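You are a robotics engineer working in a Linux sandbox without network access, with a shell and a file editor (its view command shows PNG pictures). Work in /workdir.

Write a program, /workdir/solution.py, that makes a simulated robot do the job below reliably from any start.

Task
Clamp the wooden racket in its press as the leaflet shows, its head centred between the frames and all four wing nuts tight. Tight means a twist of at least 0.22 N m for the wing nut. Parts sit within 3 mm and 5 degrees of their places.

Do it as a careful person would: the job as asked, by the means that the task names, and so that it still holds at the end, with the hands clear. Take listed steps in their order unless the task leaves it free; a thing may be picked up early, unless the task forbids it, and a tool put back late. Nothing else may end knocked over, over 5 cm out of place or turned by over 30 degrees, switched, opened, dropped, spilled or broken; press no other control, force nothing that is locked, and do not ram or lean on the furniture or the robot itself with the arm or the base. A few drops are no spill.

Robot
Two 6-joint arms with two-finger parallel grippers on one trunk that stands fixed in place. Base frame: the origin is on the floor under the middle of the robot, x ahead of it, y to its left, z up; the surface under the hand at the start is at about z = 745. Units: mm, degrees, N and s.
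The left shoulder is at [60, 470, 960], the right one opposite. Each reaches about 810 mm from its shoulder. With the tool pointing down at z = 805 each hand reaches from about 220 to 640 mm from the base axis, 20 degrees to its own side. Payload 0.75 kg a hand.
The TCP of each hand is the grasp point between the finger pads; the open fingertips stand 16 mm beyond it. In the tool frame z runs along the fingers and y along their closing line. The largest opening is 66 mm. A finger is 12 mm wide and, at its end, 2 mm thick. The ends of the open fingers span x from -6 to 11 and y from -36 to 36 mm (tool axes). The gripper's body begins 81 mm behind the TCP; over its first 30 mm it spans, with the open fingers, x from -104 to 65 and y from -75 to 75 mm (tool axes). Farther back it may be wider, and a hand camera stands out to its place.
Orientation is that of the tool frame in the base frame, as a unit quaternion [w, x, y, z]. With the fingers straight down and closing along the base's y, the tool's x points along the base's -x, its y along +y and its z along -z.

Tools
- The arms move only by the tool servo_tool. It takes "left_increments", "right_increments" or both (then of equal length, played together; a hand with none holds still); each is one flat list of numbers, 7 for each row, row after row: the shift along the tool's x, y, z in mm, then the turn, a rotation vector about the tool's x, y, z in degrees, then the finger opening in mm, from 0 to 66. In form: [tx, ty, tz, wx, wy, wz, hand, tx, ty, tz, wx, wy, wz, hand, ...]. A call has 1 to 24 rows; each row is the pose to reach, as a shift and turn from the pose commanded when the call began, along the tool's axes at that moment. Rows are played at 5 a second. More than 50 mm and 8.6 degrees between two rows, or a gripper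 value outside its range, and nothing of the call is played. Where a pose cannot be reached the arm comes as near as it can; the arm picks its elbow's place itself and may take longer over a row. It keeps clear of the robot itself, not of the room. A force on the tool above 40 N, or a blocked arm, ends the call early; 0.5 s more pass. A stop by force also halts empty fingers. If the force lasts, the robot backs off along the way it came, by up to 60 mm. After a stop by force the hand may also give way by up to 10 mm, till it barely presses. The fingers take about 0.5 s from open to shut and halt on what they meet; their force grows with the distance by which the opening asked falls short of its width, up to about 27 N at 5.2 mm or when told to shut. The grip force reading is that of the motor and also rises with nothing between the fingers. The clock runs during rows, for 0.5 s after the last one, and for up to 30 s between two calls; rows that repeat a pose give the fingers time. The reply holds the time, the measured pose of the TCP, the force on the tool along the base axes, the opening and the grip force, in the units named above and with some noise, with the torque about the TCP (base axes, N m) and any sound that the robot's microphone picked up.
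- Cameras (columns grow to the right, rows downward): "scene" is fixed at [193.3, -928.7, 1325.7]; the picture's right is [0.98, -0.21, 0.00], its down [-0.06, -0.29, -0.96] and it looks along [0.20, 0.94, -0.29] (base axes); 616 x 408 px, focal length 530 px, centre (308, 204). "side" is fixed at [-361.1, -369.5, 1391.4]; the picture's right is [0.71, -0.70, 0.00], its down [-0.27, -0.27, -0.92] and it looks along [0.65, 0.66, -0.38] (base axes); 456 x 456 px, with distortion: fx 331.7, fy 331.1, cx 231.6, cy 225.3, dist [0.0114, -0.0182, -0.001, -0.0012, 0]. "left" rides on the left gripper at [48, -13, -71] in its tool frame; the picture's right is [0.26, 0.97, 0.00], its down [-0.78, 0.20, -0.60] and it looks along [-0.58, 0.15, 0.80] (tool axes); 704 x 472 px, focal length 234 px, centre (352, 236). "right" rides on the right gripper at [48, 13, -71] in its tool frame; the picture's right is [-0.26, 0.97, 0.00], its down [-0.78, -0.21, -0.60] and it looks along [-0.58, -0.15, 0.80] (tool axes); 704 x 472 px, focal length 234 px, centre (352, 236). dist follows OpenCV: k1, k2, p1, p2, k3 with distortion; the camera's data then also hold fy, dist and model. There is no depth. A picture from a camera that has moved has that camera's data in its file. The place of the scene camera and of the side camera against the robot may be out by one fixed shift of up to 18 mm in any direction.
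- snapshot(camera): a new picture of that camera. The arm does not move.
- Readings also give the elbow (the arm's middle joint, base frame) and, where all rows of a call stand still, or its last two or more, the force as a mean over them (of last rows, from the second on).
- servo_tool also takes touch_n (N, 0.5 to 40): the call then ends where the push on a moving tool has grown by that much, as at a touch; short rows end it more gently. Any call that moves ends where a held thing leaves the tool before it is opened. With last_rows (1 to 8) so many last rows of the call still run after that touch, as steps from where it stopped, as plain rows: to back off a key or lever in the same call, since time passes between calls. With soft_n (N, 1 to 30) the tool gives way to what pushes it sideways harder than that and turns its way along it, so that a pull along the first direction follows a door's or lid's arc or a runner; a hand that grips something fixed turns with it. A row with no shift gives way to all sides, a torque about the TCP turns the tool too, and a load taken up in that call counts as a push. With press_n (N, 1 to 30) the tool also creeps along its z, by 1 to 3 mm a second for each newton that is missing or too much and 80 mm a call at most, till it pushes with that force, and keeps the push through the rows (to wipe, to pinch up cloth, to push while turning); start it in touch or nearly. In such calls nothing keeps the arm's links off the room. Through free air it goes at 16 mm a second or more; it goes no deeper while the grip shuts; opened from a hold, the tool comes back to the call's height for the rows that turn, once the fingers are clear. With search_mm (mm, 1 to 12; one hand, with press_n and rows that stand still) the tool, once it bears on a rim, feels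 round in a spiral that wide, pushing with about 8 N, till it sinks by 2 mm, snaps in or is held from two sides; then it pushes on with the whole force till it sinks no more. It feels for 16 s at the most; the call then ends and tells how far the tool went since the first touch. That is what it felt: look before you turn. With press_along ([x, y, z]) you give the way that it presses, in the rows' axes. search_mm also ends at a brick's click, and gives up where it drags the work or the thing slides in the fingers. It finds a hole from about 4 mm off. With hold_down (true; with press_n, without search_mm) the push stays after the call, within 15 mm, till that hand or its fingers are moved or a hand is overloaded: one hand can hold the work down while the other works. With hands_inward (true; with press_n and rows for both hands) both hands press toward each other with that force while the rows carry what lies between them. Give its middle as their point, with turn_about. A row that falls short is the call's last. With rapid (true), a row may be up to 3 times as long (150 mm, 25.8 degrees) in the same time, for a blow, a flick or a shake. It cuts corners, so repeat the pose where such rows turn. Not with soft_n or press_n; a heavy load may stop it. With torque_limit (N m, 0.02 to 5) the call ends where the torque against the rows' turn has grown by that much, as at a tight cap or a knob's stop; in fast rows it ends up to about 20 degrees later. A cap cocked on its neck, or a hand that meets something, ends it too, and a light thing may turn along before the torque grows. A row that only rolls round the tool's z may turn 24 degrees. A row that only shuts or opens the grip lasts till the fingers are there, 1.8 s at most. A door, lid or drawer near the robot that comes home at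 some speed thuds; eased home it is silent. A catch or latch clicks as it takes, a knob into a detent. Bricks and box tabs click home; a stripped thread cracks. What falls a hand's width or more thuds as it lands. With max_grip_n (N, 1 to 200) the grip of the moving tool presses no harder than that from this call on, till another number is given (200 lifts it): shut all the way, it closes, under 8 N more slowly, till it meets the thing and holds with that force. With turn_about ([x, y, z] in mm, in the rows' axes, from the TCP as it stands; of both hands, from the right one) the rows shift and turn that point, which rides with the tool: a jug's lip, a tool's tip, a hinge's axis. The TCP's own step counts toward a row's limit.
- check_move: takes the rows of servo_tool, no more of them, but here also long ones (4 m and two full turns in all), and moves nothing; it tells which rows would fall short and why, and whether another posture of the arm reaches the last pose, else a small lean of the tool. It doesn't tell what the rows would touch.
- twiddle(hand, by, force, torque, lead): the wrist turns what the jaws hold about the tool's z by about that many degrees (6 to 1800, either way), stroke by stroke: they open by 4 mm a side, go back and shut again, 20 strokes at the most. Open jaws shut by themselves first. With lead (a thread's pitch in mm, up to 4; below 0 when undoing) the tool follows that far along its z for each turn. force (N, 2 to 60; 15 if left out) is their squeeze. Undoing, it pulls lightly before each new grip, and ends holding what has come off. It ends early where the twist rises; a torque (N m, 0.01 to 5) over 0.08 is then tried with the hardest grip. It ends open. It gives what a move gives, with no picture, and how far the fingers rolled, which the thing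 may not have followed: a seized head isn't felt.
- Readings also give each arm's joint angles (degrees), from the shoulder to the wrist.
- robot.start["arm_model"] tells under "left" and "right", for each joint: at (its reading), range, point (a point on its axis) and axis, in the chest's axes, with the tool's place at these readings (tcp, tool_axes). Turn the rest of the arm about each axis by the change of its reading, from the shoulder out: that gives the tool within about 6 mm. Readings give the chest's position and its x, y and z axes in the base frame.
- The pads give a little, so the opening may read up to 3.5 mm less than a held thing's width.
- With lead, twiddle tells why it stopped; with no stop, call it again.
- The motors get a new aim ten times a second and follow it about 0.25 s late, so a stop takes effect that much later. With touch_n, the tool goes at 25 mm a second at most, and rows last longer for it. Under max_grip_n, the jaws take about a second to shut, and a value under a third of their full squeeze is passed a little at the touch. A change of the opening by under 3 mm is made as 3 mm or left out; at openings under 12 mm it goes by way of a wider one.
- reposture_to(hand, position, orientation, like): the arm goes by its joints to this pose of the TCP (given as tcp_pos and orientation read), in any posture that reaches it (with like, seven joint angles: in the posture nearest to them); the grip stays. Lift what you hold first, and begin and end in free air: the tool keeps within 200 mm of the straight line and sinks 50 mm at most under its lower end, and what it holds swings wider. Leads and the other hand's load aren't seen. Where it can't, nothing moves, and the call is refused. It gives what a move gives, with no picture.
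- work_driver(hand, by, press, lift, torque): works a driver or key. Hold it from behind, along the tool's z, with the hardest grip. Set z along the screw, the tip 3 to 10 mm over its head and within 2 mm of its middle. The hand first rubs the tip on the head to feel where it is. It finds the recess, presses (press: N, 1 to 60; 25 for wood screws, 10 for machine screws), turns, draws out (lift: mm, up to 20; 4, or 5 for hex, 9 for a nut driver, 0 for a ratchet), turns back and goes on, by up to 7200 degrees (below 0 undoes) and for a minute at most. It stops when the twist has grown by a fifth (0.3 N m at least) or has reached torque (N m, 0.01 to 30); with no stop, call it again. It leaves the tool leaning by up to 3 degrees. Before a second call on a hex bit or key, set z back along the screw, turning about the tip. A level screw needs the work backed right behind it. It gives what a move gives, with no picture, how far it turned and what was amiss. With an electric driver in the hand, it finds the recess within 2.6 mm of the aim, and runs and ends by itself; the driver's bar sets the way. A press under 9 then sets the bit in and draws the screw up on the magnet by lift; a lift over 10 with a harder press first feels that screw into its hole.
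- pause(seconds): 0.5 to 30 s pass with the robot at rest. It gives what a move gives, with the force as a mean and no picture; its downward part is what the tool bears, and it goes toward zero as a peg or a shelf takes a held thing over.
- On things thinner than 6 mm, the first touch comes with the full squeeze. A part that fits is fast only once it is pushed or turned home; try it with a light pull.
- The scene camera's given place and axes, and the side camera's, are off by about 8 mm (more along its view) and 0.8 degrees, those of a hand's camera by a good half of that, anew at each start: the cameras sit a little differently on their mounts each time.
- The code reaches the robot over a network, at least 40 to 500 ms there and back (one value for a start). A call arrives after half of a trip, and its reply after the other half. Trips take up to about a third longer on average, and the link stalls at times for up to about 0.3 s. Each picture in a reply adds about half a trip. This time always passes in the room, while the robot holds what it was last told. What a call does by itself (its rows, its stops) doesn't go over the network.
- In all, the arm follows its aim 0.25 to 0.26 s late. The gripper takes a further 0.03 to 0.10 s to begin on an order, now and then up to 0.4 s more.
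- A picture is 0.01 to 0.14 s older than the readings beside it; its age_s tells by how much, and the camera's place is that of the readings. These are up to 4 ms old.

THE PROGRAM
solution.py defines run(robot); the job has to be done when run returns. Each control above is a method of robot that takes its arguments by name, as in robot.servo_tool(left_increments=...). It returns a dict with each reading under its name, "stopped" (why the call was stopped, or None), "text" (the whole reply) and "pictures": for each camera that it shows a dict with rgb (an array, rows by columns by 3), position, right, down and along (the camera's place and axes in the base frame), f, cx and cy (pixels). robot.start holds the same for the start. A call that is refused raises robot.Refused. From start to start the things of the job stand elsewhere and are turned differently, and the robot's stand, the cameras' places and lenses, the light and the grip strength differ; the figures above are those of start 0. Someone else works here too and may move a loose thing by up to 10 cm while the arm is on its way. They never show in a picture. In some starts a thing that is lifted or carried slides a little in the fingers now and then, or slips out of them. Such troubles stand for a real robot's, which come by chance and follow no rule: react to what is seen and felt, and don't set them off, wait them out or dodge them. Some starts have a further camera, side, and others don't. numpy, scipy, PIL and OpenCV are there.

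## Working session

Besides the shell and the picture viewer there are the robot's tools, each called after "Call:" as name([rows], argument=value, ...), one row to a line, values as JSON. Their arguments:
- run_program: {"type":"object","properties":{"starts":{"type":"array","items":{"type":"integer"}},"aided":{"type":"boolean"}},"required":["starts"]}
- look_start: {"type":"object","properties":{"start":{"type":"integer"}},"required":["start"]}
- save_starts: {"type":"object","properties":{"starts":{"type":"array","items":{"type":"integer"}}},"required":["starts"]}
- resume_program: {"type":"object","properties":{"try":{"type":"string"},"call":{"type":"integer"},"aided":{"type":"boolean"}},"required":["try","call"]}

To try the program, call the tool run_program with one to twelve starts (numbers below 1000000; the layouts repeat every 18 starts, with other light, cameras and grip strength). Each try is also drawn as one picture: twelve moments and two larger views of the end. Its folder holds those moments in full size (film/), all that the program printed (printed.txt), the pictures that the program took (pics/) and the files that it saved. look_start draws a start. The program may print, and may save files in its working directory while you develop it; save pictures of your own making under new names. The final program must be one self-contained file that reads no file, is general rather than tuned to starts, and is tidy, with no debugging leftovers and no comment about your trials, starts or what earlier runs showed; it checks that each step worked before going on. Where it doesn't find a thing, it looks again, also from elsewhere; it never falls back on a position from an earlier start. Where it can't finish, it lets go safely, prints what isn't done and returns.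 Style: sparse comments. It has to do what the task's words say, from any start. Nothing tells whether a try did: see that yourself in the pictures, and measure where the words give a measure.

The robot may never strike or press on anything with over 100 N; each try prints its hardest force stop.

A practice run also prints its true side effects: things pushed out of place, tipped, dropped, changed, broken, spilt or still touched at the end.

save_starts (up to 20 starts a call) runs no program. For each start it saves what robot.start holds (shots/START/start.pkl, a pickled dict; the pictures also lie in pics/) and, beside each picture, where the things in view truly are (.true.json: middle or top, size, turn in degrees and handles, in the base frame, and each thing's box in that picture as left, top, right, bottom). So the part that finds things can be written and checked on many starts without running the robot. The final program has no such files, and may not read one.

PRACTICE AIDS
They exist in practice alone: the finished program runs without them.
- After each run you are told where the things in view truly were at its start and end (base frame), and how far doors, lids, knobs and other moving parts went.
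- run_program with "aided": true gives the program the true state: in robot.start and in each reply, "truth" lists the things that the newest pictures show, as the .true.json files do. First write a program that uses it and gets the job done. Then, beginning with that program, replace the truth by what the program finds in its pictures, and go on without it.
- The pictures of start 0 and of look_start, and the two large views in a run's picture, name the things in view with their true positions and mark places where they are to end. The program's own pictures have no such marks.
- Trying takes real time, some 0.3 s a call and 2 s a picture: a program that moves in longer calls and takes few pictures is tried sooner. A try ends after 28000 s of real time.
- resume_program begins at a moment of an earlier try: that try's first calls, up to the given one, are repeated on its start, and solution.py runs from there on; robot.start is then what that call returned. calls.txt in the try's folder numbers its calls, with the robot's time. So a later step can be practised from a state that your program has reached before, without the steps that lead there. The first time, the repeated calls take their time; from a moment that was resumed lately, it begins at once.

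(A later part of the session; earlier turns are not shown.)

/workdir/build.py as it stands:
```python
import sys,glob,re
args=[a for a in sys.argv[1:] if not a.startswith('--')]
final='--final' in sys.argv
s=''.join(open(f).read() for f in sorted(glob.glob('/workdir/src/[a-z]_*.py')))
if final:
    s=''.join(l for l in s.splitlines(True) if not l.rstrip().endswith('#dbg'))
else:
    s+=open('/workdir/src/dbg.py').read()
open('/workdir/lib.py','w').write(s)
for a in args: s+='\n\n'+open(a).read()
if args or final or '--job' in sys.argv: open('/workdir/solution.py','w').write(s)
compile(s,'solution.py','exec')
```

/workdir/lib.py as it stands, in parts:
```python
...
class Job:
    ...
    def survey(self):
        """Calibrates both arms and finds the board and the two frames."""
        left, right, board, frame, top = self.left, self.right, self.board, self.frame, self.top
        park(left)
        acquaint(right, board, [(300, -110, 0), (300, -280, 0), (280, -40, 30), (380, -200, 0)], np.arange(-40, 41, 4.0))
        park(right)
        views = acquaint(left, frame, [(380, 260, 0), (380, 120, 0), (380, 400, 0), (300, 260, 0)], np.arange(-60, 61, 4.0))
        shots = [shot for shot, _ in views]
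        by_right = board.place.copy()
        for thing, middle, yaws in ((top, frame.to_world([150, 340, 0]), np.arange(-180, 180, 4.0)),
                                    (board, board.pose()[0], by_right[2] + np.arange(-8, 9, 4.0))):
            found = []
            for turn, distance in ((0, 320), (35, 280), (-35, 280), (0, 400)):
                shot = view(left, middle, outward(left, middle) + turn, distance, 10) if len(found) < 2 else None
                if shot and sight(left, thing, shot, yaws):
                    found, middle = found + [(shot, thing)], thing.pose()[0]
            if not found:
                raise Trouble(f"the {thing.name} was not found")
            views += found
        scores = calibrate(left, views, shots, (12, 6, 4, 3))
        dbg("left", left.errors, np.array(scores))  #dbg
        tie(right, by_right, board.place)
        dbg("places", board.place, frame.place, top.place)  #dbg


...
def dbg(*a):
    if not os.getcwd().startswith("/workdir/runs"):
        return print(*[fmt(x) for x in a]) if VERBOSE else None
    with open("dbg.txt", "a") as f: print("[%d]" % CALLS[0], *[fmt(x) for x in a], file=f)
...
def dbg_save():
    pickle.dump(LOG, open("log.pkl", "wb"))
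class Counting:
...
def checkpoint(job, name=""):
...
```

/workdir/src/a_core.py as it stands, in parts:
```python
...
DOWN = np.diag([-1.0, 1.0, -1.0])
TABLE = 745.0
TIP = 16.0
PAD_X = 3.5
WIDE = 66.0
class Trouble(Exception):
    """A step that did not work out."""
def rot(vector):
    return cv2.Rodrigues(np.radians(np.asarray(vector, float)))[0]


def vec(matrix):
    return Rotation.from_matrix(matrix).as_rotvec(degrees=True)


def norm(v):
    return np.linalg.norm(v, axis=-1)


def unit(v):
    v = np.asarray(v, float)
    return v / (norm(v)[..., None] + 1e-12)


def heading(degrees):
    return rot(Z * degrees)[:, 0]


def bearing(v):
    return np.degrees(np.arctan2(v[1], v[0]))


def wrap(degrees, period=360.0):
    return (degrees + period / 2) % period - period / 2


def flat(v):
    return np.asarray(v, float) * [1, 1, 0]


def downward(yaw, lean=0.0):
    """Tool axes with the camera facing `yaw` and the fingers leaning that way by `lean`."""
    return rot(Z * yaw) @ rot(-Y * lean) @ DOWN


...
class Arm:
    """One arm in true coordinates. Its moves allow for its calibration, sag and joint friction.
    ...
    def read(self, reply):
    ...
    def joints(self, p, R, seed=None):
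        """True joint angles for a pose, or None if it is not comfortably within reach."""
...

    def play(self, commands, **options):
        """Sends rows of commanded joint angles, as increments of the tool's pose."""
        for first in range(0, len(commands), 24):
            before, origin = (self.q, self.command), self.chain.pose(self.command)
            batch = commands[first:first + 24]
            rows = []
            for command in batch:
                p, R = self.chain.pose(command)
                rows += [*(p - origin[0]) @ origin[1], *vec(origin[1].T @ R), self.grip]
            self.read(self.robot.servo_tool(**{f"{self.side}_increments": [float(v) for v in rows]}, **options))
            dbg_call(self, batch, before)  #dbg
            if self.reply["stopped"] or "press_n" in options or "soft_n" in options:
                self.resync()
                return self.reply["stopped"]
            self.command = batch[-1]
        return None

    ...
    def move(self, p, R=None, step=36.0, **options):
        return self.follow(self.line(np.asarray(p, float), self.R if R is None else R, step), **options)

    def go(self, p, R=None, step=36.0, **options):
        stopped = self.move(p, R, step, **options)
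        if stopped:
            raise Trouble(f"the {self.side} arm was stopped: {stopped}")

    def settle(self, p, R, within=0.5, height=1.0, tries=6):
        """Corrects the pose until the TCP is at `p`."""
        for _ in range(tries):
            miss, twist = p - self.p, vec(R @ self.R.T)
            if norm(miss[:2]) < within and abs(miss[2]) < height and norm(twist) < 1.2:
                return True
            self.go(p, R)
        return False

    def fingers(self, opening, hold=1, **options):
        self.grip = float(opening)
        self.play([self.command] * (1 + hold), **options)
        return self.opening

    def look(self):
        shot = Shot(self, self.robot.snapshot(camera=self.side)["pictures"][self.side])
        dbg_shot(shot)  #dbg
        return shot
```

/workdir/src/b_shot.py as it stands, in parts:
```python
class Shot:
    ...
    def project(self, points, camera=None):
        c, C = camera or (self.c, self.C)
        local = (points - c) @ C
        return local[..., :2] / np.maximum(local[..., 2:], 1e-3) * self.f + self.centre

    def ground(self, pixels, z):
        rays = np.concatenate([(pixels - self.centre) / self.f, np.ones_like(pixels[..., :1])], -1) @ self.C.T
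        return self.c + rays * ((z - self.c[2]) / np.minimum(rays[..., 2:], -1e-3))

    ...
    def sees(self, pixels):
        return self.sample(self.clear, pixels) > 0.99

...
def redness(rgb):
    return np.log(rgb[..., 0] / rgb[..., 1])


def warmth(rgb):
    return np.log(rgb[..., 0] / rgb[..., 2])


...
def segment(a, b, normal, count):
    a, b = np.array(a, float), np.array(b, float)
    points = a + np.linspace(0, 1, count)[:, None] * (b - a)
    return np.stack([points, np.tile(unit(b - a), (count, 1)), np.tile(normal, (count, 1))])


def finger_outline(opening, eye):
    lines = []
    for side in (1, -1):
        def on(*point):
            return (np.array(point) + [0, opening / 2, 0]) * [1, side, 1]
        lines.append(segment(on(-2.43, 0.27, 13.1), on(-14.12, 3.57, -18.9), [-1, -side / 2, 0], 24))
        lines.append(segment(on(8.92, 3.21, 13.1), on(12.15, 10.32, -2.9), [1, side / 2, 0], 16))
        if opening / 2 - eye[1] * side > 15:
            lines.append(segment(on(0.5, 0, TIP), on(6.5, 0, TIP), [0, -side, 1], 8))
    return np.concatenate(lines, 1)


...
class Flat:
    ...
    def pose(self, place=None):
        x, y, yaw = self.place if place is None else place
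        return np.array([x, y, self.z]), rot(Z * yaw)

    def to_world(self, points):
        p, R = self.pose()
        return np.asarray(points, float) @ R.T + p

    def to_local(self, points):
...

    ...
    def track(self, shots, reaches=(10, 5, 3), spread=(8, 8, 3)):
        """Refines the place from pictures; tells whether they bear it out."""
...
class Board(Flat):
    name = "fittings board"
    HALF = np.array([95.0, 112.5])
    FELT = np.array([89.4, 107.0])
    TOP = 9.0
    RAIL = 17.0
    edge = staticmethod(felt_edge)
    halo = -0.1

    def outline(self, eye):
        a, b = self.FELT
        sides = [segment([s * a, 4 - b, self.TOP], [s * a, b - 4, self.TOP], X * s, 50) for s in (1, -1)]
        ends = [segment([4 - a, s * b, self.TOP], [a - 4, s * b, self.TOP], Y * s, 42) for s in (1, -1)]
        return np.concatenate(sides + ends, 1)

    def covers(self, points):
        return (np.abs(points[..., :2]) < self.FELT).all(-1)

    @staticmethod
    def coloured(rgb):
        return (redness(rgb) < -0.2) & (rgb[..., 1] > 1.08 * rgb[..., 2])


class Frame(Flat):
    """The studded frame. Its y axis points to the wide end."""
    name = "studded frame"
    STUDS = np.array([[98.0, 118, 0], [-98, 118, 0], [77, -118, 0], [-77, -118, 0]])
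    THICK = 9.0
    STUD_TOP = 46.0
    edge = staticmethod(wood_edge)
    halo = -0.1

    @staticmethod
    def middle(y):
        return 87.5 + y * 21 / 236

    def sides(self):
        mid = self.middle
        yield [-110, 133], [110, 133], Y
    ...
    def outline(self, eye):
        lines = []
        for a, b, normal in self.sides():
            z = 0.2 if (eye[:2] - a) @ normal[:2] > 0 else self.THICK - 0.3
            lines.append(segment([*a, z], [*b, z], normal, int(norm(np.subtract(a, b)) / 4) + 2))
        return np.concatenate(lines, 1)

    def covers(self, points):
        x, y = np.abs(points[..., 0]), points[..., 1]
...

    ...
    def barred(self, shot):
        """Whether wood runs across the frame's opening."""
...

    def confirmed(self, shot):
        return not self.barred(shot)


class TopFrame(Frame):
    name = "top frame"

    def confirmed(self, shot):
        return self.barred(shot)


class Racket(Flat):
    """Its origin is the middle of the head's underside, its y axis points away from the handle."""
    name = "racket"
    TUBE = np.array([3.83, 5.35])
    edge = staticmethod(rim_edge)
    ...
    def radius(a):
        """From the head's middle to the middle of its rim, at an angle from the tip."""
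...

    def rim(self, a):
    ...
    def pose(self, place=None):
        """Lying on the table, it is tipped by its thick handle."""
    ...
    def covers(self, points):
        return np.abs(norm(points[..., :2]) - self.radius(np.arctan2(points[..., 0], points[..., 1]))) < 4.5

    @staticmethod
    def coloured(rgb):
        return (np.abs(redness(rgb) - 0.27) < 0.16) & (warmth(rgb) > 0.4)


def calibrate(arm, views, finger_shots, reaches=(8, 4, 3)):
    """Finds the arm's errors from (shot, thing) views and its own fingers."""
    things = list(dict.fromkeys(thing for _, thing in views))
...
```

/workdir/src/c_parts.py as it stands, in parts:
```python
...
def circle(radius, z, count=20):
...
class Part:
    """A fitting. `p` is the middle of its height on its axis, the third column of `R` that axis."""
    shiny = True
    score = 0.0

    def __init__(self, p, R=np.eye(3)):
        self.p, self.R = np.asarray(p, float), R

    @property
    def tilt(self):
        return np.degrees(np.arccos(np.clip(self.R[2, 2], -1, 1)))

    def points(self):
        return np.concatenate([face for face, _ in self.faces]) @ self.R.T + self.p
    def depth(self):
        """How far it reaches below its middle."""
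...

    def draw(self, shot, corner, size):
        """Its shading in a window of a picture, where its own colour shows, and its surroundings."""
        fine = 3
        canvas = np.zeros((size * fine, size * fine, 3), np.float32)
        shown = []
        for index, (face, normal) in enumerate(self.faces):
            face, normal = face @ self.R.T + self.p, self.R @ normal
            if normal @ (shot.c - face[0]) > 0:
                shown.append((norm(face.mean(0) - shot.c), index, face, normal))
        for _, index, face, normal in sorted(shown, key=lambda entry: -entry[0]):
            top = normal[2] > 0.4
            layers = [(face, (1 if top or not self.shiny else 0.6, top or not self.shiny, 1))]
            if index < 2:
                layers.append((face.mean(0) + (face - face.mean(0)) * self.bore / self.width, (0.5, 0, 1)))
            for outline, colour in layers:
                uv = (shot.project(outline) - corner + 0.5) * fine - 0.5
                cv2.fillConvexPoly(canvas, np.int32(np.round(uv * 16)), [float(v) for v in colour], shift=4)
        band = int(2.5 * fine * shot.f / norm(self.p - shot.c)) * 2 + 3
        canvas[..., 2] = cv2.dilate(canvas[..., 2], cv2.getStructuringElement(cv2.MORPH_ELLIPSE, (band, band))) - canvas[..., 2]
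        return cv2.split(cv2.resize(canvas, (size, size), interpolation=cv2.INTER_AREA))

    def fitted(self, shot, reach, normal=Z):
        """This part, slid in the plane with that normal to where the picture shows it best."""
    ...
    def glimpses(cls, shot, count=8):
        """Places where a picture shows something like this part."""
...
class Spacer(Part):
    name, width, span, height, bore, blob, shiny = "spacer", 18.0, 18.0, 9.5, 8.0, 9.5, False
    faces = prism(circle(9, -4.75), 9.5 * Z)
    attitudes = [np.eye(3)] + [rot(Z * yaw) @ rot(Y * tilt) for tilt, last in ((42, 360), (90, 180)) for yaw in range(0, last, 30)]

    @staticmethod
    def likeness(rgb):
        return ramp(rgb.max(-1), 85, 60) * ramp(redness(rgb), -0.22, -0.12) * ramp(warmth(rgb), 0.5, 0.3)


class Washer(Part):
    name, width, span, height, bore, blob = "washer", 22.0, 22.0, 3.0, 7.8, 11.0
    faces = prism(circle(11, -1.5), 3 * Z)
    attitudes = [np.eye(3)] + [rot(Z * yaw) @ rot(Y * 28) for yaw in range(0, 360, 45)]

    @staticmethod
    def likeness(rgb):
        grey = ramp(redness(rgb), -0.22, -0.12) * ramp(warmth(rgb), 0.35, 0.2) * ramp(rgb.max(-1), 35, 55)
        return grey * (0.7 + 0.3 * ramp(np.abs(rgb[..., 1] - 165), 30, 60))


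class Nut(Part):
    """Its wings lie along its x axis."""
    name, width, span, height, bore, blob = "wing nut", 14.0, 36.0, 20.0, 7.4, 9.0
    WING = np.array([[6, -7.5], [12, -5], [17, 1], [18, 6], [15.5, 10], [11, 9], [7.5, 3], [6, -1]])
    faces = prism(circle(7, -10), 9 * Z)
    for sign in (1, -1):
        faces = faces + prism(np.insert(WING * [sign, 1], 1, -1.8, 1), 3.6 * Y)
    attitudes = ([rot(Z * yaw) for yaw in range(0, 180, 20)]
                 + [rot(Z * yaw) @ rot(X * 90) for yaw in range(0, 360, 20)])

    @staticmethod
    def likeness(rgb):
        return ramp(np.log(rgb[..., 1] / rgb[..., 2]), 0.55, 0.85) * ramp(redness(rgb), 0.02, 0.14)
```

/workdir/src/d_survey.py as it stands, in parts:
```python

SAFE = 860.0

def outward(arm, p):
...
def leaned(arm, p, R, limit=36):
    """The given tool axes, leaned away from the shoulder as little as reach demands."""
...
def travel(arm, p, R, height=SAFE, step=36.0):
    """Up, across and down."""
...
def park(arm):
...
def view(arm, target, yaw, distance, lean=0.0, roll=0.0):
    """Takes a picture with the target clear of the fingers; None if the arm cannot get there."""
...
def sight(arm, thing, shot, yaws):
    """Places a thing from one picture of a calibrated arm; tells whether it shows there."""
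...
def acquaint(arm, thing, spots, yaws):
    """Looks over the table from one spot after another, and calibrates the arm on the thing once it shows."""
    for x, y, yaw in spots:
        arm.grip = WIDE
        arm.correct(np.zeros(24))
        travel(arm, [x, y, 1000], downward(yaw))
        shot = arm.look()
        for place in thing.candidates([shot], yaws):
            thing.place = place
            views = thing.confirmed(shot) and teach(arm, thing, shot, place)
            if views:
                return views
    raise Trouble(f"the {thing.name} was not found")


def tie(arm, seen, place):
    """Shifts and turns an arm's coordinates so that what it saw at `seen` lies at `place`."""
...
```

```bash
cd /workdir && python3 - <<'E'
s=open('/workdir/src/b_shot.py').read()
s=s.replace('''    def covers(self, points):
        return (np.abs(points[..., :2]) < self.FELT).all(-1)
''','''    def covers(self, points):
        return (np.abs(points[..., :2]) < self.FELT).all(-1)

    def level(self, point):
        x, y = np.abs(point[:2])
        return self.RAIL if x < 5.5 and y < 101 else self.TOP if x < self.HALF[0] and y < self.HALF[1] else None

    def skyline(self):
        return np.concatenate([box(*self.HALF, self.TOP), box(*self.HALF, 4), box(5, 100, self.RAIL), box(5, 100, 13)])
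''')
s=s.replace('''def finger_outline(''','''def box(a, b, z):
    """Points along a rectangle."""
    corners = np.array([[a, b, z], [-a, b, z], [-a, -b, z], [a, -b, z]])
    return np.concatenate([np.linspace(p, q, int(norm(p - q) / 4) + 2) for p, q in zip(corners, np.roll(corners, 1, 0))])


def finger_outline(''')
s=s.replace('''    @staticmethod
    def coloured(rgb):
        return (redness(rgb) > 0.17) & (warmth(rgb) > 0.25)
''','''    def level(self, point):
        return self.THICK if self.covers(point) else None

    def rails(self):
        return np.concatenate([np.linspace([*a, self.THICK], [*b, self.THICK], 40) for a, b, _ in self.sides()])

    def skyline(self):
        return np.concatenate([self.rails()] + [self.STUDS + Z * z for z in range(16, 47, 5)])

    @staticmethod
    def coloured(rgb):
        return (redness(rgb) > 0.17) & (warmth(rgb) > 0.25)
''')
s=s.replace('''    name = "top frame"

''','''    name = "top frame"
    BAR = np.array([98.0, 12.5, 28.0])

    def level(self, point):
        return self.BAR[2] if (np.abs(point[:2]) < self.BAR[:2]).all() else super().level(point)

    def skyline(self):
        return np.concatenate([self.rails(), box(*self.BAR), box(*self.BAR - 9 * Z)])

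''')
s=s.replace('''        return np.abs(norm(points[..., :2]) - self.radius(np.arctan2(points[..., 0], points[..., 1]))) < 4.5
''','''        return np.abs(norm(points[..., :2]) - self.radius(np.arctan2(points[..., 0], points[..., 1]))) < 4.5

    def level(self, point):
        return 6.0 if norm(point[:2]) < self.radius(np.arctan2(point[0], point[1])) else None

    def skyline(self):
        return np.concatenate([self.rim(np.radians(np.arange(0, 360, 2))) + 5 * Z, box(3, 110, 9) - 235 * Y,
                               box(15, 90, 8) - 450 * Y, box(8, 90, 20) - 450 * Y])
''')
s=s.replace('''        for a, b, normal in self.sides():
            z = 0.2 if (eye[:2] - a) @ normal[:2] > 0 else self.THICK - 0.3
            lines.append(segment([*a, z], [*b, z], normal, int(norm(np.subtract(a, b)) / 4) + 2))
''','''        for a, b, normal in self.sides():
            facing = (eye[:2] - a) @ normal[:2] / eye[2]
            z = 0.2 if facing > 0 else self.THICK - 0.3
            if facing > 0.12 or not self.covered:
                lines.append(segment([*a, z], [*b, z], normal, int(norm(np.subtract(a, b)) / 4) + 2))
''')
s=s.replace('''    STUD_TOP = 46.0
''','''    STUD_TOP = 46.0
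    covered = False
''')
s=s.replace('''        return not self.barred(shot)
''','''        return self.barred(shot) == self.covered
''')
open('/workdir/src/b_shot.py','w').write(s)

s=open('/workdir/src/a_core.py').read()
a=s.index('    def settle('); b=s.index('    def fingers(')
s=s[:a]+'''    def descend(self, p, R, within=1.0, height=1.3, tries=3, free=True):
        """Comes down to a pose, again from a little above while it misses."""
        for above in (11, 5, 5, 5, 5)[:tries]:
            self.go(p + Z * above, R)
            self.go(p, R, 4, free=free)
            if norm(flat(self.p - p)) < within and abs(self.p[2] - p[2]) < height:
                break

'''+s[b:]
s=s.replace('''    def play(self, commands''','''    def reaches(self, p, R, above=40):
        """Whether it can work at a pose, with room to come from above and to turn the wrist."""
        q = self.joints(p, R)
        return q is not None and abs(q[5]) < 150 and q[4] > 20 and self.joints(p + Z * above, R, q) is not None

    def play(self, commands''')
open('/workdir/src/a_core.py','w').write(s)

s=open('/workdir/src/c_parts.py').read()
s=s.replace('''    shiny = True
    score = 0.0
''','''    shiny = True
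    score = 0.0
    pad_x = PAD_X
''')
s=s.replace('''    def draw(self, shot''','''    def pinch(self):
        """The point to take it by, its width there, how far the fingertips pass it, and the camera's headings."""
        if self.tilt < 10:
            return self.p, self.width, 3.5 + (self.height < 5), np.arange(0, 360, 15.0)
        return self.p, self.width, 2.5, bearing(self.R[:, 2]) + np.array([0, 180])

    def draw(self, shot''')
s=s.replace('''    name, width, span, height, bore, blob, shiny = "spacer", 18.0, 18.0, 9.5, 8.0, 9.5, False
''','''    name, width, span, height, bore, blob, sure, shiny = "spacer", 18.0, 18.0, 9.5, 8.0, 9.5, 0.43, False
''')
s=s.replace('''bore, blob = "washer", 22.0, 22.0, 3.0, 7.8, 11.0''','''bore, blob, sure = "washer", 22.0, 22.0, 3.0, 7.8, 11.0, 0.48''')
s=s.replace('''bore, blob = "wing nut", 14.0, 36.0, 20.0, 7.4, 9.0''','''bore, blob, sure, pad_x = "wing nut", 14.0, 36.0, 20.0, 7.4, 9.0, 0.28, 0.5''')
s=s.replace('''                 + [rot(Z * yaw) @ rot(X * 90) for yaw in range(0, 360, 20)])
''','''                 + [rot(Z * yaw) @ rot(X * 90) for yaw in range(0, 360, 20)])

    def pinch(self):
        """Upright it is taken by the hub, lying by the tips of its wings."""
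        if self.tilt < 10:
            return self.p - 5.5 * Z, self.width, 2.3, bearing(self.R[:, 0]) + np.array([0, 180])
        return self.p + 5 * self.R[:, 2], self.span, 5.0, bearing(self.R[:, 2]) + np.array([0, 180])
''')
open('/workdir/src/c_parts.py','w').write(s)
E
cat > src/e_bench.py <<'E'


def room(cloud, p, R, opening):
    """The least gap between the points and the gripper, as it stands open and as it shuts."""
    x, y, z = ((cloud - p) @ R).T
    up = TIP - z
    fingers = np.max([-up, -1.3 - 0.37 * up - x, x - 8.3 - 0.17 * up, np.abs(y) - opening / 2 - 2 - 0.5 * up], 0)
    body = np.max([80 - up, -108 - x, x - 70, np.abs(y) - 78], 0)
    return min(fingers.min(), body.min(), 6.0)


class Bench:
    """What lies where on the table."""
    STAND = np.concatenate([box(1, 800, z) + 175 * X for z in (770, 800, 835)])

    def __init__(self):
        self.board, self.frame, self.top, self.racket = Board(), Frame(), TopFrame(), Racket()
        self.loose = []

    def flats(self):
        return [thing for thing in (self.board, self.frame, self.top, self.racket) if thing.place is not None]

    def support(self, p):
        """Height of the surface that a fitting would lie on here."""
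        levels = [(thing.z, thing.level(thing.to_local(p))) for thing in self.flats()]
        return max([TABLE] + [z + level for z, level in levels if level])

    def obstacles(self, floor, but=None):
        cloud = np.concatenate([thing.to_world(thing.skyline()) for thing in self.flats() if thing is not but]
                               + [part.points() for part in self.loose if part is not but] + [self.STAND])
        return cloud[cloud[:, 2] > floor + 2]

    def stud(self, k, z=Frame.STUD_TOP):
        return self.frame.to_world(Frame.STUDS[k] + Z * z)

    def study(self, kind, shot, p, reach):
        """The fitting of that kind near `p` that best explains a picture."""
        def fit(level, R, near, reach):
            part = kind(near, R)
            part.p = shot.ground(shot.project(near), level + part.depth())
            part = part.fitted(shot, reach)
            part.score -= 0.04 * (part.tilt > 10) + 0.15 * (self.support(part.p) != level)
            return part.score, level, part
        levels = {self.support(p + 9 * heading(a) * r) for a in range(0, 360, 60) for r in (0.5, 1.2)}
        _, level, best = max((fit(level, R, p, reach) for level in levels for R in kind.attitudes), key=lambda f: f[0])
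        for turn in (8, 4) if kind is Nut or best.tilt > 10 else ():
            others = [fit(level, rot(Z * way * turn) @ best.R, best.p, 2)[2] for way in (1, -1)]
            best = max([best] + others, key=lambda part: part.score)
        return best

    def scan(self, shot):
        """Brings the list of loose fittings up to date with a picture."""
        def in_view(p):
            around = shot.project(p + circle(14, 0, 8))
            return norm(p - shot.c) < 340 and unit(shot.c - p)[2] > 0.7 and shot.sees(around).all()
        self.loose = [part for part in self.loose if not in_view(part.p)]
        for kind in (Spacer, Nut, Washer):
            found = [self.study(kind, shot, p, 8) for p in kind.glimpses(shot) if in_view(p) and self.in_bounds(p)]
            for part in sorted(found, key=lambda part: -part.score):
                taken = [other.p for other in self.loose] + [self.stud(k) for k in range(4)]
                if part.score > kind.sure and norm(flat(part.p - taken)).min() > 14:
                    self.loose.append(part)
        dbg("scan", *[f"{p.name[:3]}{np.round(p.p).astype(int)}/{p.tilt:.0f}:{p.score:.2f}" for p in self.loose])  #dbg

    def in_bounds(self, p):
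        return p[0] > 190 and p[1] > self.board.place[1] - 190

    def spots(self, part, left, right):
        """Free places where both hands can get at a fitting, the best first."""
        if isinstance(part, Washer):
            others = [other.p for other in self.loose if other is not part] + [np.zeros(3)]
            spots = [self.board.to_world([0, y, Board.RAIL]) for y in range(84, -1, -14)]
            return [p for p in spots if norm(flat(p - others)).min() > 36]
        spots = []
        for x in range(260, 401, 15):
            for y in range(-75, 121, 15):
                p = np.array([x, y, 0.0])
                p[2] = self.support(p)
                if x < self.board.place[0] - 75 or any(self.support(q) != p[2] for q in p + circle(22, 0, 8)):
                    continue
                space = norm(flat(self.obstacles(p[2], part) - p)).min()
                far = max(norm(flat(p - left.shoulder)), norm(flat(p - right.shoulder)) - 25)
                if space > 30:
                    spots.append((max(far, 545) - 2 * min(space, 48) + 0.01 * far, p))
        return [p for _, p in sorted(spots, key=lambda spot: spot[0])[:8]]
E
cat > src/f_hand.py <<'E'


class Grip:
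    """A way to hold a fitting: `offset` is its middle in the tool frame."""

    def __init__(self, arm, part, floor, yaw, lean):
        contact, self.width, bite, _ = part.pinch()
        self.arm, self.part, self.yaw, self.lean = arm, part, yaw, lean
        self.opening = self.width + 20
        self.R = downward(yaw, lean)
        self.flush = contact[2] - floor < 3
        lowest = floor + (-1.2 if self.flush else 1.2) + 4.8 * abs(np.sin(np.radians(lean)))
        self.p = contact - self.R @ [part.pad_x, 0, TIP - min(bite, (lowest - contact[2]) / self.R[2, 2])]
        self.offset, self.axes = (part.p - self.p) @ self.R, self.R.T @ part.R

    def held(self, p, R):
        return type(self.part)(p + R @ self.offset, R @ self.axes)

    def holding(self):
        return -4.0 < self.arm.opening - self.width < 1.5

    def tool(self, p, R):
        """Where the TCP is when the fitting's middle is at `p`."""
        return p - R @ self.offset

    def check(self, shot):
        """Finds how the fitting sits in the fingers now."""
        if not self.holding():
            raise Trouble(f"the {self.part.name} is not in the fingers")
        p, R = shot.tool()
        expected = self.held(p, R)
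        seen = expected.fitted(shot, 6, unit(expected.p - shot.c))
        dbg("held", self.part.name, self.arm.opening, seen.score, (seen.p - p) @ R - self.offset)  #dbg
        if seen.score > 0.15:
            self.offset = (seen.p - p) @ R * [1, 0, 1]


def grips(bench, arm, part, leans):
    """Grips that the arm can make without touching anything else, the easiest first."""
    floor = bench.support(part.p)
    floor -= (Board.RAIL - Board.TOP) * (floor == TABLE + Board.RAIL)
    cloud = bench.obstacles(floor, part)
    cloud = cloud[norm(flat(cloud - part.p)) < 260]
    options = []
    for yaw in part.pinch()[3]:
        for lean in leans:
            grip = Grip(arm, part, floor, yaw, lean)
            gap = room(cloud, grip.p, grip.R, grip.opening) if len(cloud) else 6.0
            if gap < 2:
                grip.opening -= 10
                gap = room(cloud, grip.p, grip.R, grip.opening) - 1
            aside = abs(wrap(yaw - outward(arm, part.p)))
            if gap > -0.5:
                options.append((abs(lean) - 5 * min(gap, 4) + 0.03 * aside, grip))
    return (grip for _, grip in sorted(options, key=lambda option: option[0]) if arm.reaches(grip.p, grip.R))


def stance(bench, grip, p, lean, yaw, above=40):
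    """Tool axes, with a heading near `yaw`, to bring a held fitting's middle to `p`."""
    cloud = bench.obstacles(p[2] - grip.part.height / 2 - 8 * isinstance(grip.part, Washer), grip.part)
    cloud = cloud[norm(flat(cloud - p)) > 3]
    for turn in sorted(range(-165, 181, 15), key=abs):
        R = downward(yaw + turn, lean)
        at = grip.tool(p, R)
        if norm(at - 200 * R[:, 2] - grip.arm.shoulder) < 596 and room(cloud, at, R, grip.width + 12) > 1.5:
            if grip.arm.reaches(at, R, above):
                return R
    return None
E
cat > src/j_job.py <<'E'


class Job:
    def __init__(self, robot):
        self.robot = robot
        self.left, self.right = Arm(robot, "left"), Arm(robot, "right")
        self.bench = Bench()
        self.lost = None

    def use(self, arm):
        """Gets the other arm out of the way."""
        other = self.right if arm is self.left else self.left
        if other.p[1] * np.sign(other.shoulder[1]) < 380:
            park(other)
        return arm

    def survey(self):
        """Calibrates both arms and finds the board and the two frames."""
        left, right, bench = self.left, self.right, self.bench
        board, frame, top = bench.board, bench.frame, bench.top
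        acquaint(self.use(right), board, [(300, -110, 0), (300, -280, 0), (280, -40, 30), (380, -200, 0)],
                 np.arange(-40, 41, 4.0))
        by_right = board.place.copy()
        views = acquaint(self.use(left), frame, [(380, 260, 0), (380, 120, 0), (380, 400, 0), (300, 260, 0)],
                         np.arange(-60, 61, 4.0))
        shots = [shot for shot, _ in views]
        top.place = frame.place + [150, 340, 0]
        for thing in (top, board):
            views += [(self.locate(left, thing), thing)]
            middle = thing.pose()[0]
            shot = view(left, middle, outward(left, middle) + 35, 280, 10)
            views += [(shot, thing)] if shot and thing.track([shot], (12, 6, 3)) else []
        scores = calibrate(left, views, shots, (12, 6, 4, 3))
        dbg("left", left.errors, np.array(scores))  #dbg
        for _ in range(3):
            by_left = board.place.copy()
            if norm(by_left[:2] - by_right[:2]) < 22 and abs(by_left[2] - by_right[2]) < 2.5:
                tie(right, by_right, by_left)
                dbg("places", by_right, board.place, frame.place, top.place)  #dbg
                return
            self.locate(right, board)
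            by_right = board.place.copy()
            self.locate(left, board)
        raise Trouble("the two hand cameras disagree about the board")

    def locate(self, arm, thing):
        """Looks for a thing where it was last, then around there; gives the picture that shows it."""
        self.use(arm)
        middle = thing.pose()[0]
        yaws = thing.place[2] + np.arange(-44, 45, 4.0)
        for shift, turn, distance in ((0 * X, 0, 310), (0 * X, 50, 380), (110 * Y, -30, 340), (-110 * Y, 30, 340),
                                      (-110 * X, -60, 340), (110 * X, 0, 340)):
            shot = view(arm, middle + shift, outward(arm, middle) + turn, distance, 6)
            if shot and sight(arm, thing, shot, yaws):
                return shot
        raise Trouble(f"the {thing.name} was not found")

    def find(self, kind):
        """The loose fitting of that kind that is handiest for the left arm."""
        bench = self.bench

        def places():
            if self.lost is not None:
                yield from [(flat(self.lost) + TABLE * Z, turn) for turn in (0, 70)]
            self.lost = None
            self.locate(self.right, bench.board)
            yield from [(bench.board.to_world([x, 0, 0]), 0) for x in (0, 120)]
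            for turn in (60, -60):
                yield from [(bench.board.to_world([x, y, 0]), turn) for x in (110, -10) for y in (70, -70)]
                yield from [(bench.frame.to_world([x, y, 0]), turn) for y in range(-220, 341, 140) for x in (-160, -20, 120)]
        spots = places()
        while not any(isinstance(part, kind) for part in bench.loose):
            p, turn = next(spots, (None, 0))
            if p is None:
                raise Trouble(f"no further {kind.name} was found")
            arm = self.use(self.left if p[1] > 40 else self.right)
            arm.grip = WIDE
            shot = view(arm, p, outward(arm, p) + turn, 220)
            if shot:
                bench.scan(shot)
        return min((part for part in bench.loose if isinstance(part, kind)),
                   key=lambda part: norm(part.p - self.left.shoulder) + 100 * (part.tilt > 10))

    def pick(self, part, plan):
        """Takes a fitting by the grip that `plan` gives for it once it has been seen closely."""
        bench, grip = self.bench, plan(part)
        for _ in range(3):
            arm = self.use(grip.arm)
            arm.grip = grip.opening
            travel(arm, grip.p + 42 * Z, grip.R, CARRY)
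            seen = bench.study(type(part), arm.look(), part.p, 12)
            dbg("close", part.name, seen.p, seen.p - part.p, seen.tilt, seen.score, "grip", arm.side, grip.yaw, grip.lean)  #dbg
            bench.loose.remove(part)
            self.lost = part.p
            if seen.score < 0.7 * part.sure:
                raise Trouble(f"the {part.name} is no longer there")
            part, before = seen, grip
            bench.loose.append(part)
            grip = plan(part)
            if grip is None:
                raise Trouble(f"the {part.name} does not lie as it seemed")
            if grip.arm is arm and norm(vec(grip.R @ before.R.T)) < 20 and norm(grip.p - before.p) < 8:
                break
        arm = self.use(grip.arm)
        arm.grip = grip.opening
        travel(arm, grip.p + 22 * Z, grip.R, CARRY)
        arm.descend(grip.p, grip.R, 1.5, 2.5 if grip.flush else 1.3, free=not grip.flush)
        arm.fingers(0, 3)
        grip.offset = (part.p - arm.p) @ arm.R * [1, 0, 1]
        dbg("shut", arm.p - grip.p, arm.opening)  #dbg
        bench.loose.remove(part)
        if not grip.holding():
            arm.fingers(grip.opening)
        arm.go(grip.p + 42 * Z, grip.R)
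        grip.check(arm.look())
        return grip

    def restage(self, part):
        """Stands a fitting upright where the left hand can take it."""
        bench = self.bench
        arms = [self.right, self.left] if part.p[1] < 60 else [self.left, self.right]

        def setting(grip, spots):
            axis = grip.part.R[:, 2] * (1 if isinstance(grip.part, Nut) else np.sign(grip.part.R[2, 2] + 1e-6))
            upright = grip.lean + np.degrees(np.arctan2(axis @ heading(grip.yaw), axis[2]))
            lean = np.clip(upright, -32, 47)
            for spot in spots if abs(upright - lean) < 19 else ():
                p = spot + Z * (grip.held(spot, downward(0, lean)).depth() + 0.8)
                R = stance(bench, grip, p, lean, outward(grip.arm, p))
                if R is not None:
                    return p, R
            return None

        def plan(part):
            spots = bench.spots(part, self.left, self.right)
            leans = range(0, 37, 6) if part.tilt < 10 else (-32, -26, -18, -8, 0, 8, 18, 28)
            for arm in arms:
                for grip in grips(bench, arm, part, leans):
                    grip.setting = setting(grip, spots)
                    if grip.setting:
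                        return grip
            return None
        if plan(part) is None:
            bench.loose.remove(part)
            raise Trouble(f"a {part.name} lies where no hand can take it")
        grip = self.pick(part, plan)
        arm, (p, R) = grip.arm, grip.setting
        dbg("restage", part.name, p, vec(R @ DOWN.T))  #dbg
        travel(arm, grip.tool(p, R) + 25 * Z, R, CARRY)
        if not grip.holding():
            raise Trouble(f"the {part.name} slipped out")
        arm.descend(grip.tool(p, R), R, 1.5, 1.5, free=False)
        arm.fingers(grip.width + 12)
        arm.go(arm.p + 40 * Z)
        placed_part = type(part)(flat(p) + Z * (bench.support(p) + part.height / 2),
                                 rot(Z * (bearing(R[:, 1]) + 0)))
        bench.loose.append(bench.study(type(part), arm.look(), placed_part.p, 12))
        dbg("staged", bench.loose[-1].p - placed_part.p, bench.loose[-1].tilt, bench.loose[-1].score)  #dbg

    def fetch(self, kind, k, seat):
        """Gets a fitting into the left hand, upright, in a grip that suits stud `k`."""
        left, bench = self.left, self.bench
        stud = bench.stud(k, seat + kind.height / 2 + 6)

        def fits(grip):
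            return stance(bench, grip, stud, grip.lean, outward(left, stud), 70) is not None

        def plan(part):
            if part.tilt > 10:
                return None
            least = max(norm(flat(stud - left.shoulder)) - 590, 0) / 3.6
            leans = [0] if kind is Nut else [lean for lean in range(0, 40, 3) if least <= lean <= max(least + 9, 27)]
            return next(filter(fits, grips(bench, left, part, leans)), None)
        for _ in range(5):
            part = self.find(kind)
            if plan(part):
                return self.pick(part, plan)
            self.restage(part)
        raise Trouble(f"no {kind.name} could be taken")

    def watch(self, shot):
        """Keeps track of the studded frame; tells whether it is still about where it was."""
        frame = self.bench.frame
        if frame.track([shot], (10, 5, 3), (5, 5, 0.7)):
            return True
        self.locate(self.left, frame)
        return False

    def onto(self, grip, k, seat):
        """Brings the held fitting over stud `k` and a little way down it; gives the tool's axes."""
        left, bench, half = self.left, self.bench, grip.part.height / 2
        ring = [2.2 * heading(a) for a in range(0, 360, 60)] + [4.2 * heading(a) for a in range(30, 390, 45)]
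        for shifts in [[0 * X]] * 3 + [ring[:3], ring[3:6], ring[6:10], ring[10:]]:
            stud = bench.stud(k, seat + half + 6)
            R = stance(bench, grip, stud, grip.lean, self.facing(grip, k), 70)
            if R is None:
                raise Trouble("a stud is out of reach")
            travel(left, grip.tool(bench.stud(k) + Z * (half + 30), R), R, CARRY)
            shot = left.look()
            grip.check(shot)
            if not self.watch(shot):
                continue
            for shift in shifts:
                p = grip.tool(bench.stud(k) + Z * half, R) + rot(Z * bearing(-R[:, 0])) @ shift
                left.descend(p + 3 * Z, R, 0.8, 2.0)
                miss = left.p - p
                left.go(p - 8 * Z, R, 3, free=False)
                dbg("onto", grip.part.name, k, shift, miss, left.p - p)  #dbg
                if left.p[2] < p[2] - 3.8:
                    return R
        raise Trouble(f"the {grip.part.name} does not go onto its stud")

    def facing(self, grip, k):
        return outward(self.left, self.bench.stud(k))

    def seated(self, kind, k, seat, shot):
        """Whether a picture shows such a fitting down on stud `k`."""
        p = self.bench.stud(k, seat + kind.height / 2)
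        seen = kind(p).fitted(shot, 4)
        dbg("seated", kind.name, k, seen.p - p, seen.score)  #dbg
        return seen.score > 0.6 * kind.sure and norm(seen.p - p) < 4

    def slip_on(self, kind, k, seat):
        """Puts a spacer or a washer on stud `k`, to lie at the height `seat`."""
        left, bench = self.left, self.bench
        grip = self.fetch(kind, k, seat)
        self.lost = bench.stud(k)
        R = self.onto(grip, k, seat)
        p = grip.tool(bench.stud(k, seat + kind.height / 2 + 7), R)
        left.go(flat(left.p) + Z * p[2], R, 5, free=False)
        left.fingers(grip.width + 14)
        left.go(p + 50 * Z, R)
        shot = left.look()
        self.watch(shot)
        if not self.seated(kind, k, seat, shot):
            raise Trouble(f"a {kind.name} is not on its stud")
        self.lost = None

    def let_go(self):
        for arm in (self.left, self.right):
            if arm.grip == 0 and arm.opening > 3:
                arm.move(flat(arm.p) + Z * (self.bench.support(arm.tip) + TIP + 6), step=8, free=False, touch_n=12)
            if arm.grip == 0:
                arm.fingers(min(arm.opening + 20, WIDE))
            if arm.p[2] < CARRY - 10:
                above = flat(arm.p) + Z * CARRY
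                arm.move(above, leaned(arm, above, arm.R))

    def attempt(self, step, *arguments, tries=5):
        for left_over in range(tries - 1, -1, -1):
            try:
                return step(*arguments)
            except Trouble as trouble:
                dbg("TROUBLE", step.__name__, trouble)  #dbg
                self.let_go()
                if not left_over:
                    raise
E
sed -i 's/^SAFE = 860.0/SAFE = 860.0\nCARRY = 838.0/' src/d_survey.py
cat > t5.py <<'E'
def run(robot):
    robot=Counting(robot)
    job=Job(robot)
    try:
        job.survey(); checkpoint(job,'survey')
        for k in range(4):
            job.attempt(job.slip_on,Spacer,k,9.0,tries=3); checkpoint(job,'spacer')
    except Exception:
        dbg(traceback.format_exc()); checkpoint(job,'fail')
    finally: dbg_save()
E
python3 build.py t5.py && python3 -c "import lib"
```

```text
(no output)
```

```bash
cd /workdir && python3 - <<'E'
s=open('/workdir/src/j_job.py').read()
a=s.index("        stud = bench.stud(k, seat + kind.height / 2 + 6)\n\n        def fits"); b=s.index("        for _ in range(5):\n            part = self.find")
s=s[:a]+'''        p = bench.stud(k, seat + kind.height / 2 + DROP)
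        leans = [lean for lean in ([0] if kind is Nut else range(0, 40, 3))
                 if stance(bench, Grip(left, kind(p), p[2] - 8, 0, lean), p, lean, outward(left, p), 75) is not None]
        if not leans:
            raise Trouble("a stud is out of reach")
        leans = [lean for lean in leans if lean <= max(leans[0] + 6, 27)]

        def plan(part):
            return next(grips(bench, left, part, leans), None) if part.tilt < 10 else None
'''+s[b:]
s=s.replace("bench.stud(k, seat + half + 6)","bench.stud(k, seat + half + DROP)").replace("seat + kind.height / 2 + 7","seat + kind.height / 2 + DROP")
s=s.replace("self.facing(grip, k), 70)","self.facing(grip, k), 60)")
s=s.replace("(-32, -26, -18, -8, 0, 8, 18, 28)","(-32, -25, -16, -8, 0, 8, 18, 30, 42)")
a=s.index("        placed_part = type"); b=s.index("    def fetch")
s=s[:a]+'''        bench.loose.append(bench.study(type(part), arm.look(), p, 12))
        dbg("staged", bench.loose[-1].p - p, bench.loose[-1].tilt, bench.loose[-1].score)  #dbg

'''+s[b:]
open('/workdir/src/j_job.py','w').write(s)
s=open('/workdir/src/e_bench.py').read()
s=s.replace("        spots = []\n        for x","        spots, cloud = [], self.obstacles(TABLE, part)\n        for x")
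s=s.replace("norm(flat(self.obstacles(p[2], part) - p)).min()","norm(flat(cloud[cloud[:, 2] > p[2] + 2] - p)).min()")
open('/workdir/src/e_bench.py','w').write(s)
E
sed -i 's/^CARRY = 838.0/CARRY = 838.0\nDROP = 9.0/' src/d_survey.py; python3 build.py t5.py
```

```text
(no output)
```

Call:
run_program(starts=[1,4,6])

```text
start 1: the program ran to its end; ended at 118 s after 56 calls; force stops 0; side effects: none; picture: runs/015_start1/film.png
truly, at the start (base frame, mm): studded press frame middle [535.0, 168.0, 768.0], turned -89.0 degrees; wooden racket middle [382.0, 280.0, 756.0], turned -89.0 degrees; top press frame middle [700.0, 502.0, 759.0], turned -101.0 degrees; black spacer middle [319.0, -149.0, 759.0], turned -166.0 degrees; steel washer middle [376.0, -111.0, 763.0], turned 90.0 degrees; black spacer middle [500.0, -238.0, 750.0], turned 159.0 degrees; steel washer middle [376.0, -167.0, 763.0], turned 90.0 degrees; black spacer middle [316.0, -223.0, 759.0], turned 90.0 degrees; steel washer middle [376.0, -223.0, 763.0], turned 90.0 degrees; black spacer middle [333.0, -286.0, 759.0], turned 111.0 degrees; steel washer middle [376.0, -279.0, 763.0], turned 90.0 degrees; wing nut middle [434.0, -111.0, 764.0], turned -180.0 degrees; wing nut middle [434.0, -167.0, 764.0], turned 180.0 degrees; wing nut middle [442.0, -215.0, 761.0], turned 171.0 degrees; wing nut middle [434.0, -279.0, 764.0], turned 180.0 degrees; fittings board middle [376.0, -195.0, 753.0], turned -90.0 degrees
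truly, at the end (base frame, mm): studded press frame middle [535.0, 168.0, 768.0], turned -89.0 degrees; wooden racket middle [382.0, 280.0, 756.0], turned -89.0 degrees; top press frame middle [700.0, 502.0, 759.0], turned -101.0 degrees; black spacer middle [319.0, -149.0, 759.0], turned -166.0 degrees; steel washer middle [376.0, -111.0, 763.0], turned 90.0 degrees; black spacer middle [500.0, -238.0, 750.0], turned 159.0 degrees; steel washer middle [376.0, -167.0, 763.0], turned 90.0 degrees; black spacer middle [316.0, -223.0, 759.0], turned 90.0 degrees; steel washer middle [376.0, -223.0, 763.0], turned 90.0 degrees; black spacer middle [333.0, -286.0, 759.0], turned 111.0 degrees; steel washer middle [376.0, -279.0, 763.0], turned 90.0 degrees; wing nut middle [434.0, -111.0, 764.0], turned -180.0 degrees; wing nut middle [434.0, -167.0, 764.0], turned 180.0 degrees; wing nut middle [442.0, -215.0, 761.0], turned 171.0 degrees; wing nut middle [434.0, -279.0, 764.0], turned 180.0 degrees; fittings board middle [376.0, -195.0, 753.0], turned -90.0 degrees

start 4: the program ran to its end; ended at 129 s after 69 calls; force stops 0; side effects: none; picture: runs/015_start4/film.png
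truly, at the start (base frame, mm): studded press frame middle [481.0, 209.0, 768.0], turned -91.0 degrees; wooden racket middle [333.0, 327.0, 756.0], turned -91.0 degrees; top press frame middle [632.0, 547.0, 759.0], turned -114.0 degrees; black spacer middle [284.0, -79.0, 759.0], turned 46.0 degrees; steel washer middle [326.0, -61.0, 763.0], turned 90.0 degrees; black spacer middle [428.0, -219.0, 755.0], turned -98.0 degrees; steel washer middle [326.0, -117.0, 763.0], turned 90.0 degrees; black spacer middle [427.0, -114.0, 754.0], turned -79.0 degrees; steel washer middle [326.0, -173.0, 763.0], turned 90.0 degrees; black spacer middle [278.0, -117.0, 759.0], turned 7.0 degrees; steel washer middle [326.0, -229.0, 763.0], turned 90.0 degrees; wing nut middle [369.0, -57.0, 761.0], turned -101.0 degrees; wing nut middle [384.0, -117.0, 764.0], turned -180.0 degrees; wing nut middle [384.0, -173.0, 764.0], turned -180.0 degrees; wing nut middle [384.0, -229.0, 764.0], turned -180.0 degrees; fittings board middle [326.0, -145.0, 753.0], turned -90.0 degrees
truly, at the end (base frame, mm): studded press frame middle [481.0, 209.0, 768.0], turned -91.0 degrees; wooden racket middle [333.0, 327.0, 756.0], turned -91.0 degrees; top press frame middle [632.0, 547.0, 759.0], turned -114.0 degrees; black spacer middle [284.0, -79.0, 759.0], turned 46.0 degrees; steel washer middle [326.0, -61.0, 763.0], turned 90.0 degrees; black spacer middle [428.0, -219.0, 755.0], turned -98.0 degrees; steel washer middle [326.0, -117.0, 763.0], turned 90.0 degrees; black spacer middle [427.0, -114.0, 754.0], turned -79.0 degrees; steel washer middle [326.0, -173.0, 763.0], turned 90.0 degrees; black spacer middle [581.0, 324.0, 760.0], turned 65.0 degrees; steel washer middle [326.0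, -229.0, 763.0], turned 90.0 degrees; wing nut middle [368.0, -59.0, 761.0], turned -101.0 degrees; wing nut middle [384.0, -117.0, 764.0], turned -180.0 degrees; wing nut middle [384.0, -173.0, 764.0], turned -180.0 degrees; wing nut middle [384.0, -229.0, 764.0], turned -180.0 degrees; fittings board middle [326.0, -145.0, 753.0], turned -90.0 degrees

start 6: the program ran to its end; ended at 268 s after 149 calls; force stops 0; side effects: none; picture: runs/015_start6/film.png
truly, at the start (base frame, mm): studded press frame middle [431.0, 370.0, 768.0], turned -90.0 degrees; wooden racket middle [281.0, 486.0, 756.0], turned -90.0 degrees; top press frame middle [571.0, 723.0, 759.0], turned -76.0 degrees; black spacer middle [420.0, -32.0, 750.0], turned -38.0 degrees; steel washer middle [276.0, 89.0, 763.0], turned 90.0 degrees; black spacer middle [408.0, 91.0, 750.0], turned -43.0 degrees; steel washer middle [276.0, 33.0, 763.0], turned 90.0 degrees; black spacer middle [223.0, -41.0, 759.0], turned 34.0 degrees; steel washer middle [276.0, -23.0, 763.0], turned 90.0 degrees; black spacer middle [421.0, -73.0, 750.0], turned 7.0 degrees; steel washer middle [276.0, -79.0, 763.0], turned 90.0 degrees; wing nut middle [334.0, 89.0, 764.0], turned -180.0 degrees; wing nut middle [334.0, 33.0, 764.0], turned -180.0 degrees; wing nut middle [346.0, -17.0, 761.0], turned -180.0 degrees; wing nut middle [352.0, -76.0, 761.0], turned 95.0 degrees; fittings board middle [276.0, 5.0, 753.0], turned -90.0 degrees
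truly, at the end (base frame, mm): studded press frame middle [432.0, 369.0, 768.0], turned -90.0 degrees; wooden racket middle [281.0, 486.0, 756.0], turned -90.0 degrees; top press frame middle [571.0, 723.0, 759.0], turned -76.0 degrees; black spacer middle [335.0, 487.0, 760.0], turned -22.0 degrees; steel washer middle [276.0, 89.0, 763.0], turned 90.0 degrees; black spacer middle [354.0, 251.0, 760.0], turned -49.0 degrees; steel washer middle [276.0, 33.0, 763.0], turned 90.0 degrees; black spacer middle [530.0, 486.0, 760.0], turned -146.0 degrees; steel washer middle [276.0, -23.0, 763.0], turned 90.0 degrees; black spacer middle [509.0, 250.0, 760.0], turned 25.0 degrees; steel washer middle [276.0, -79.0, 763.0], turned 90.0 degrees; wing nut middle [334.0, 89.0, 764.0], turned -180.0 degrees; wing nut middle [334.0, 33.0, 764.0], turned -180.0 degrees; wing nut middle [344.0, -17.0, 761.0], turned -179.0 degrees; wing nut middle [352.0, -74.0, 761.0], turned 95.0 degrees; white butt cap middle [421.0, -439.0, 760.0], turned -90.0 degrees
```

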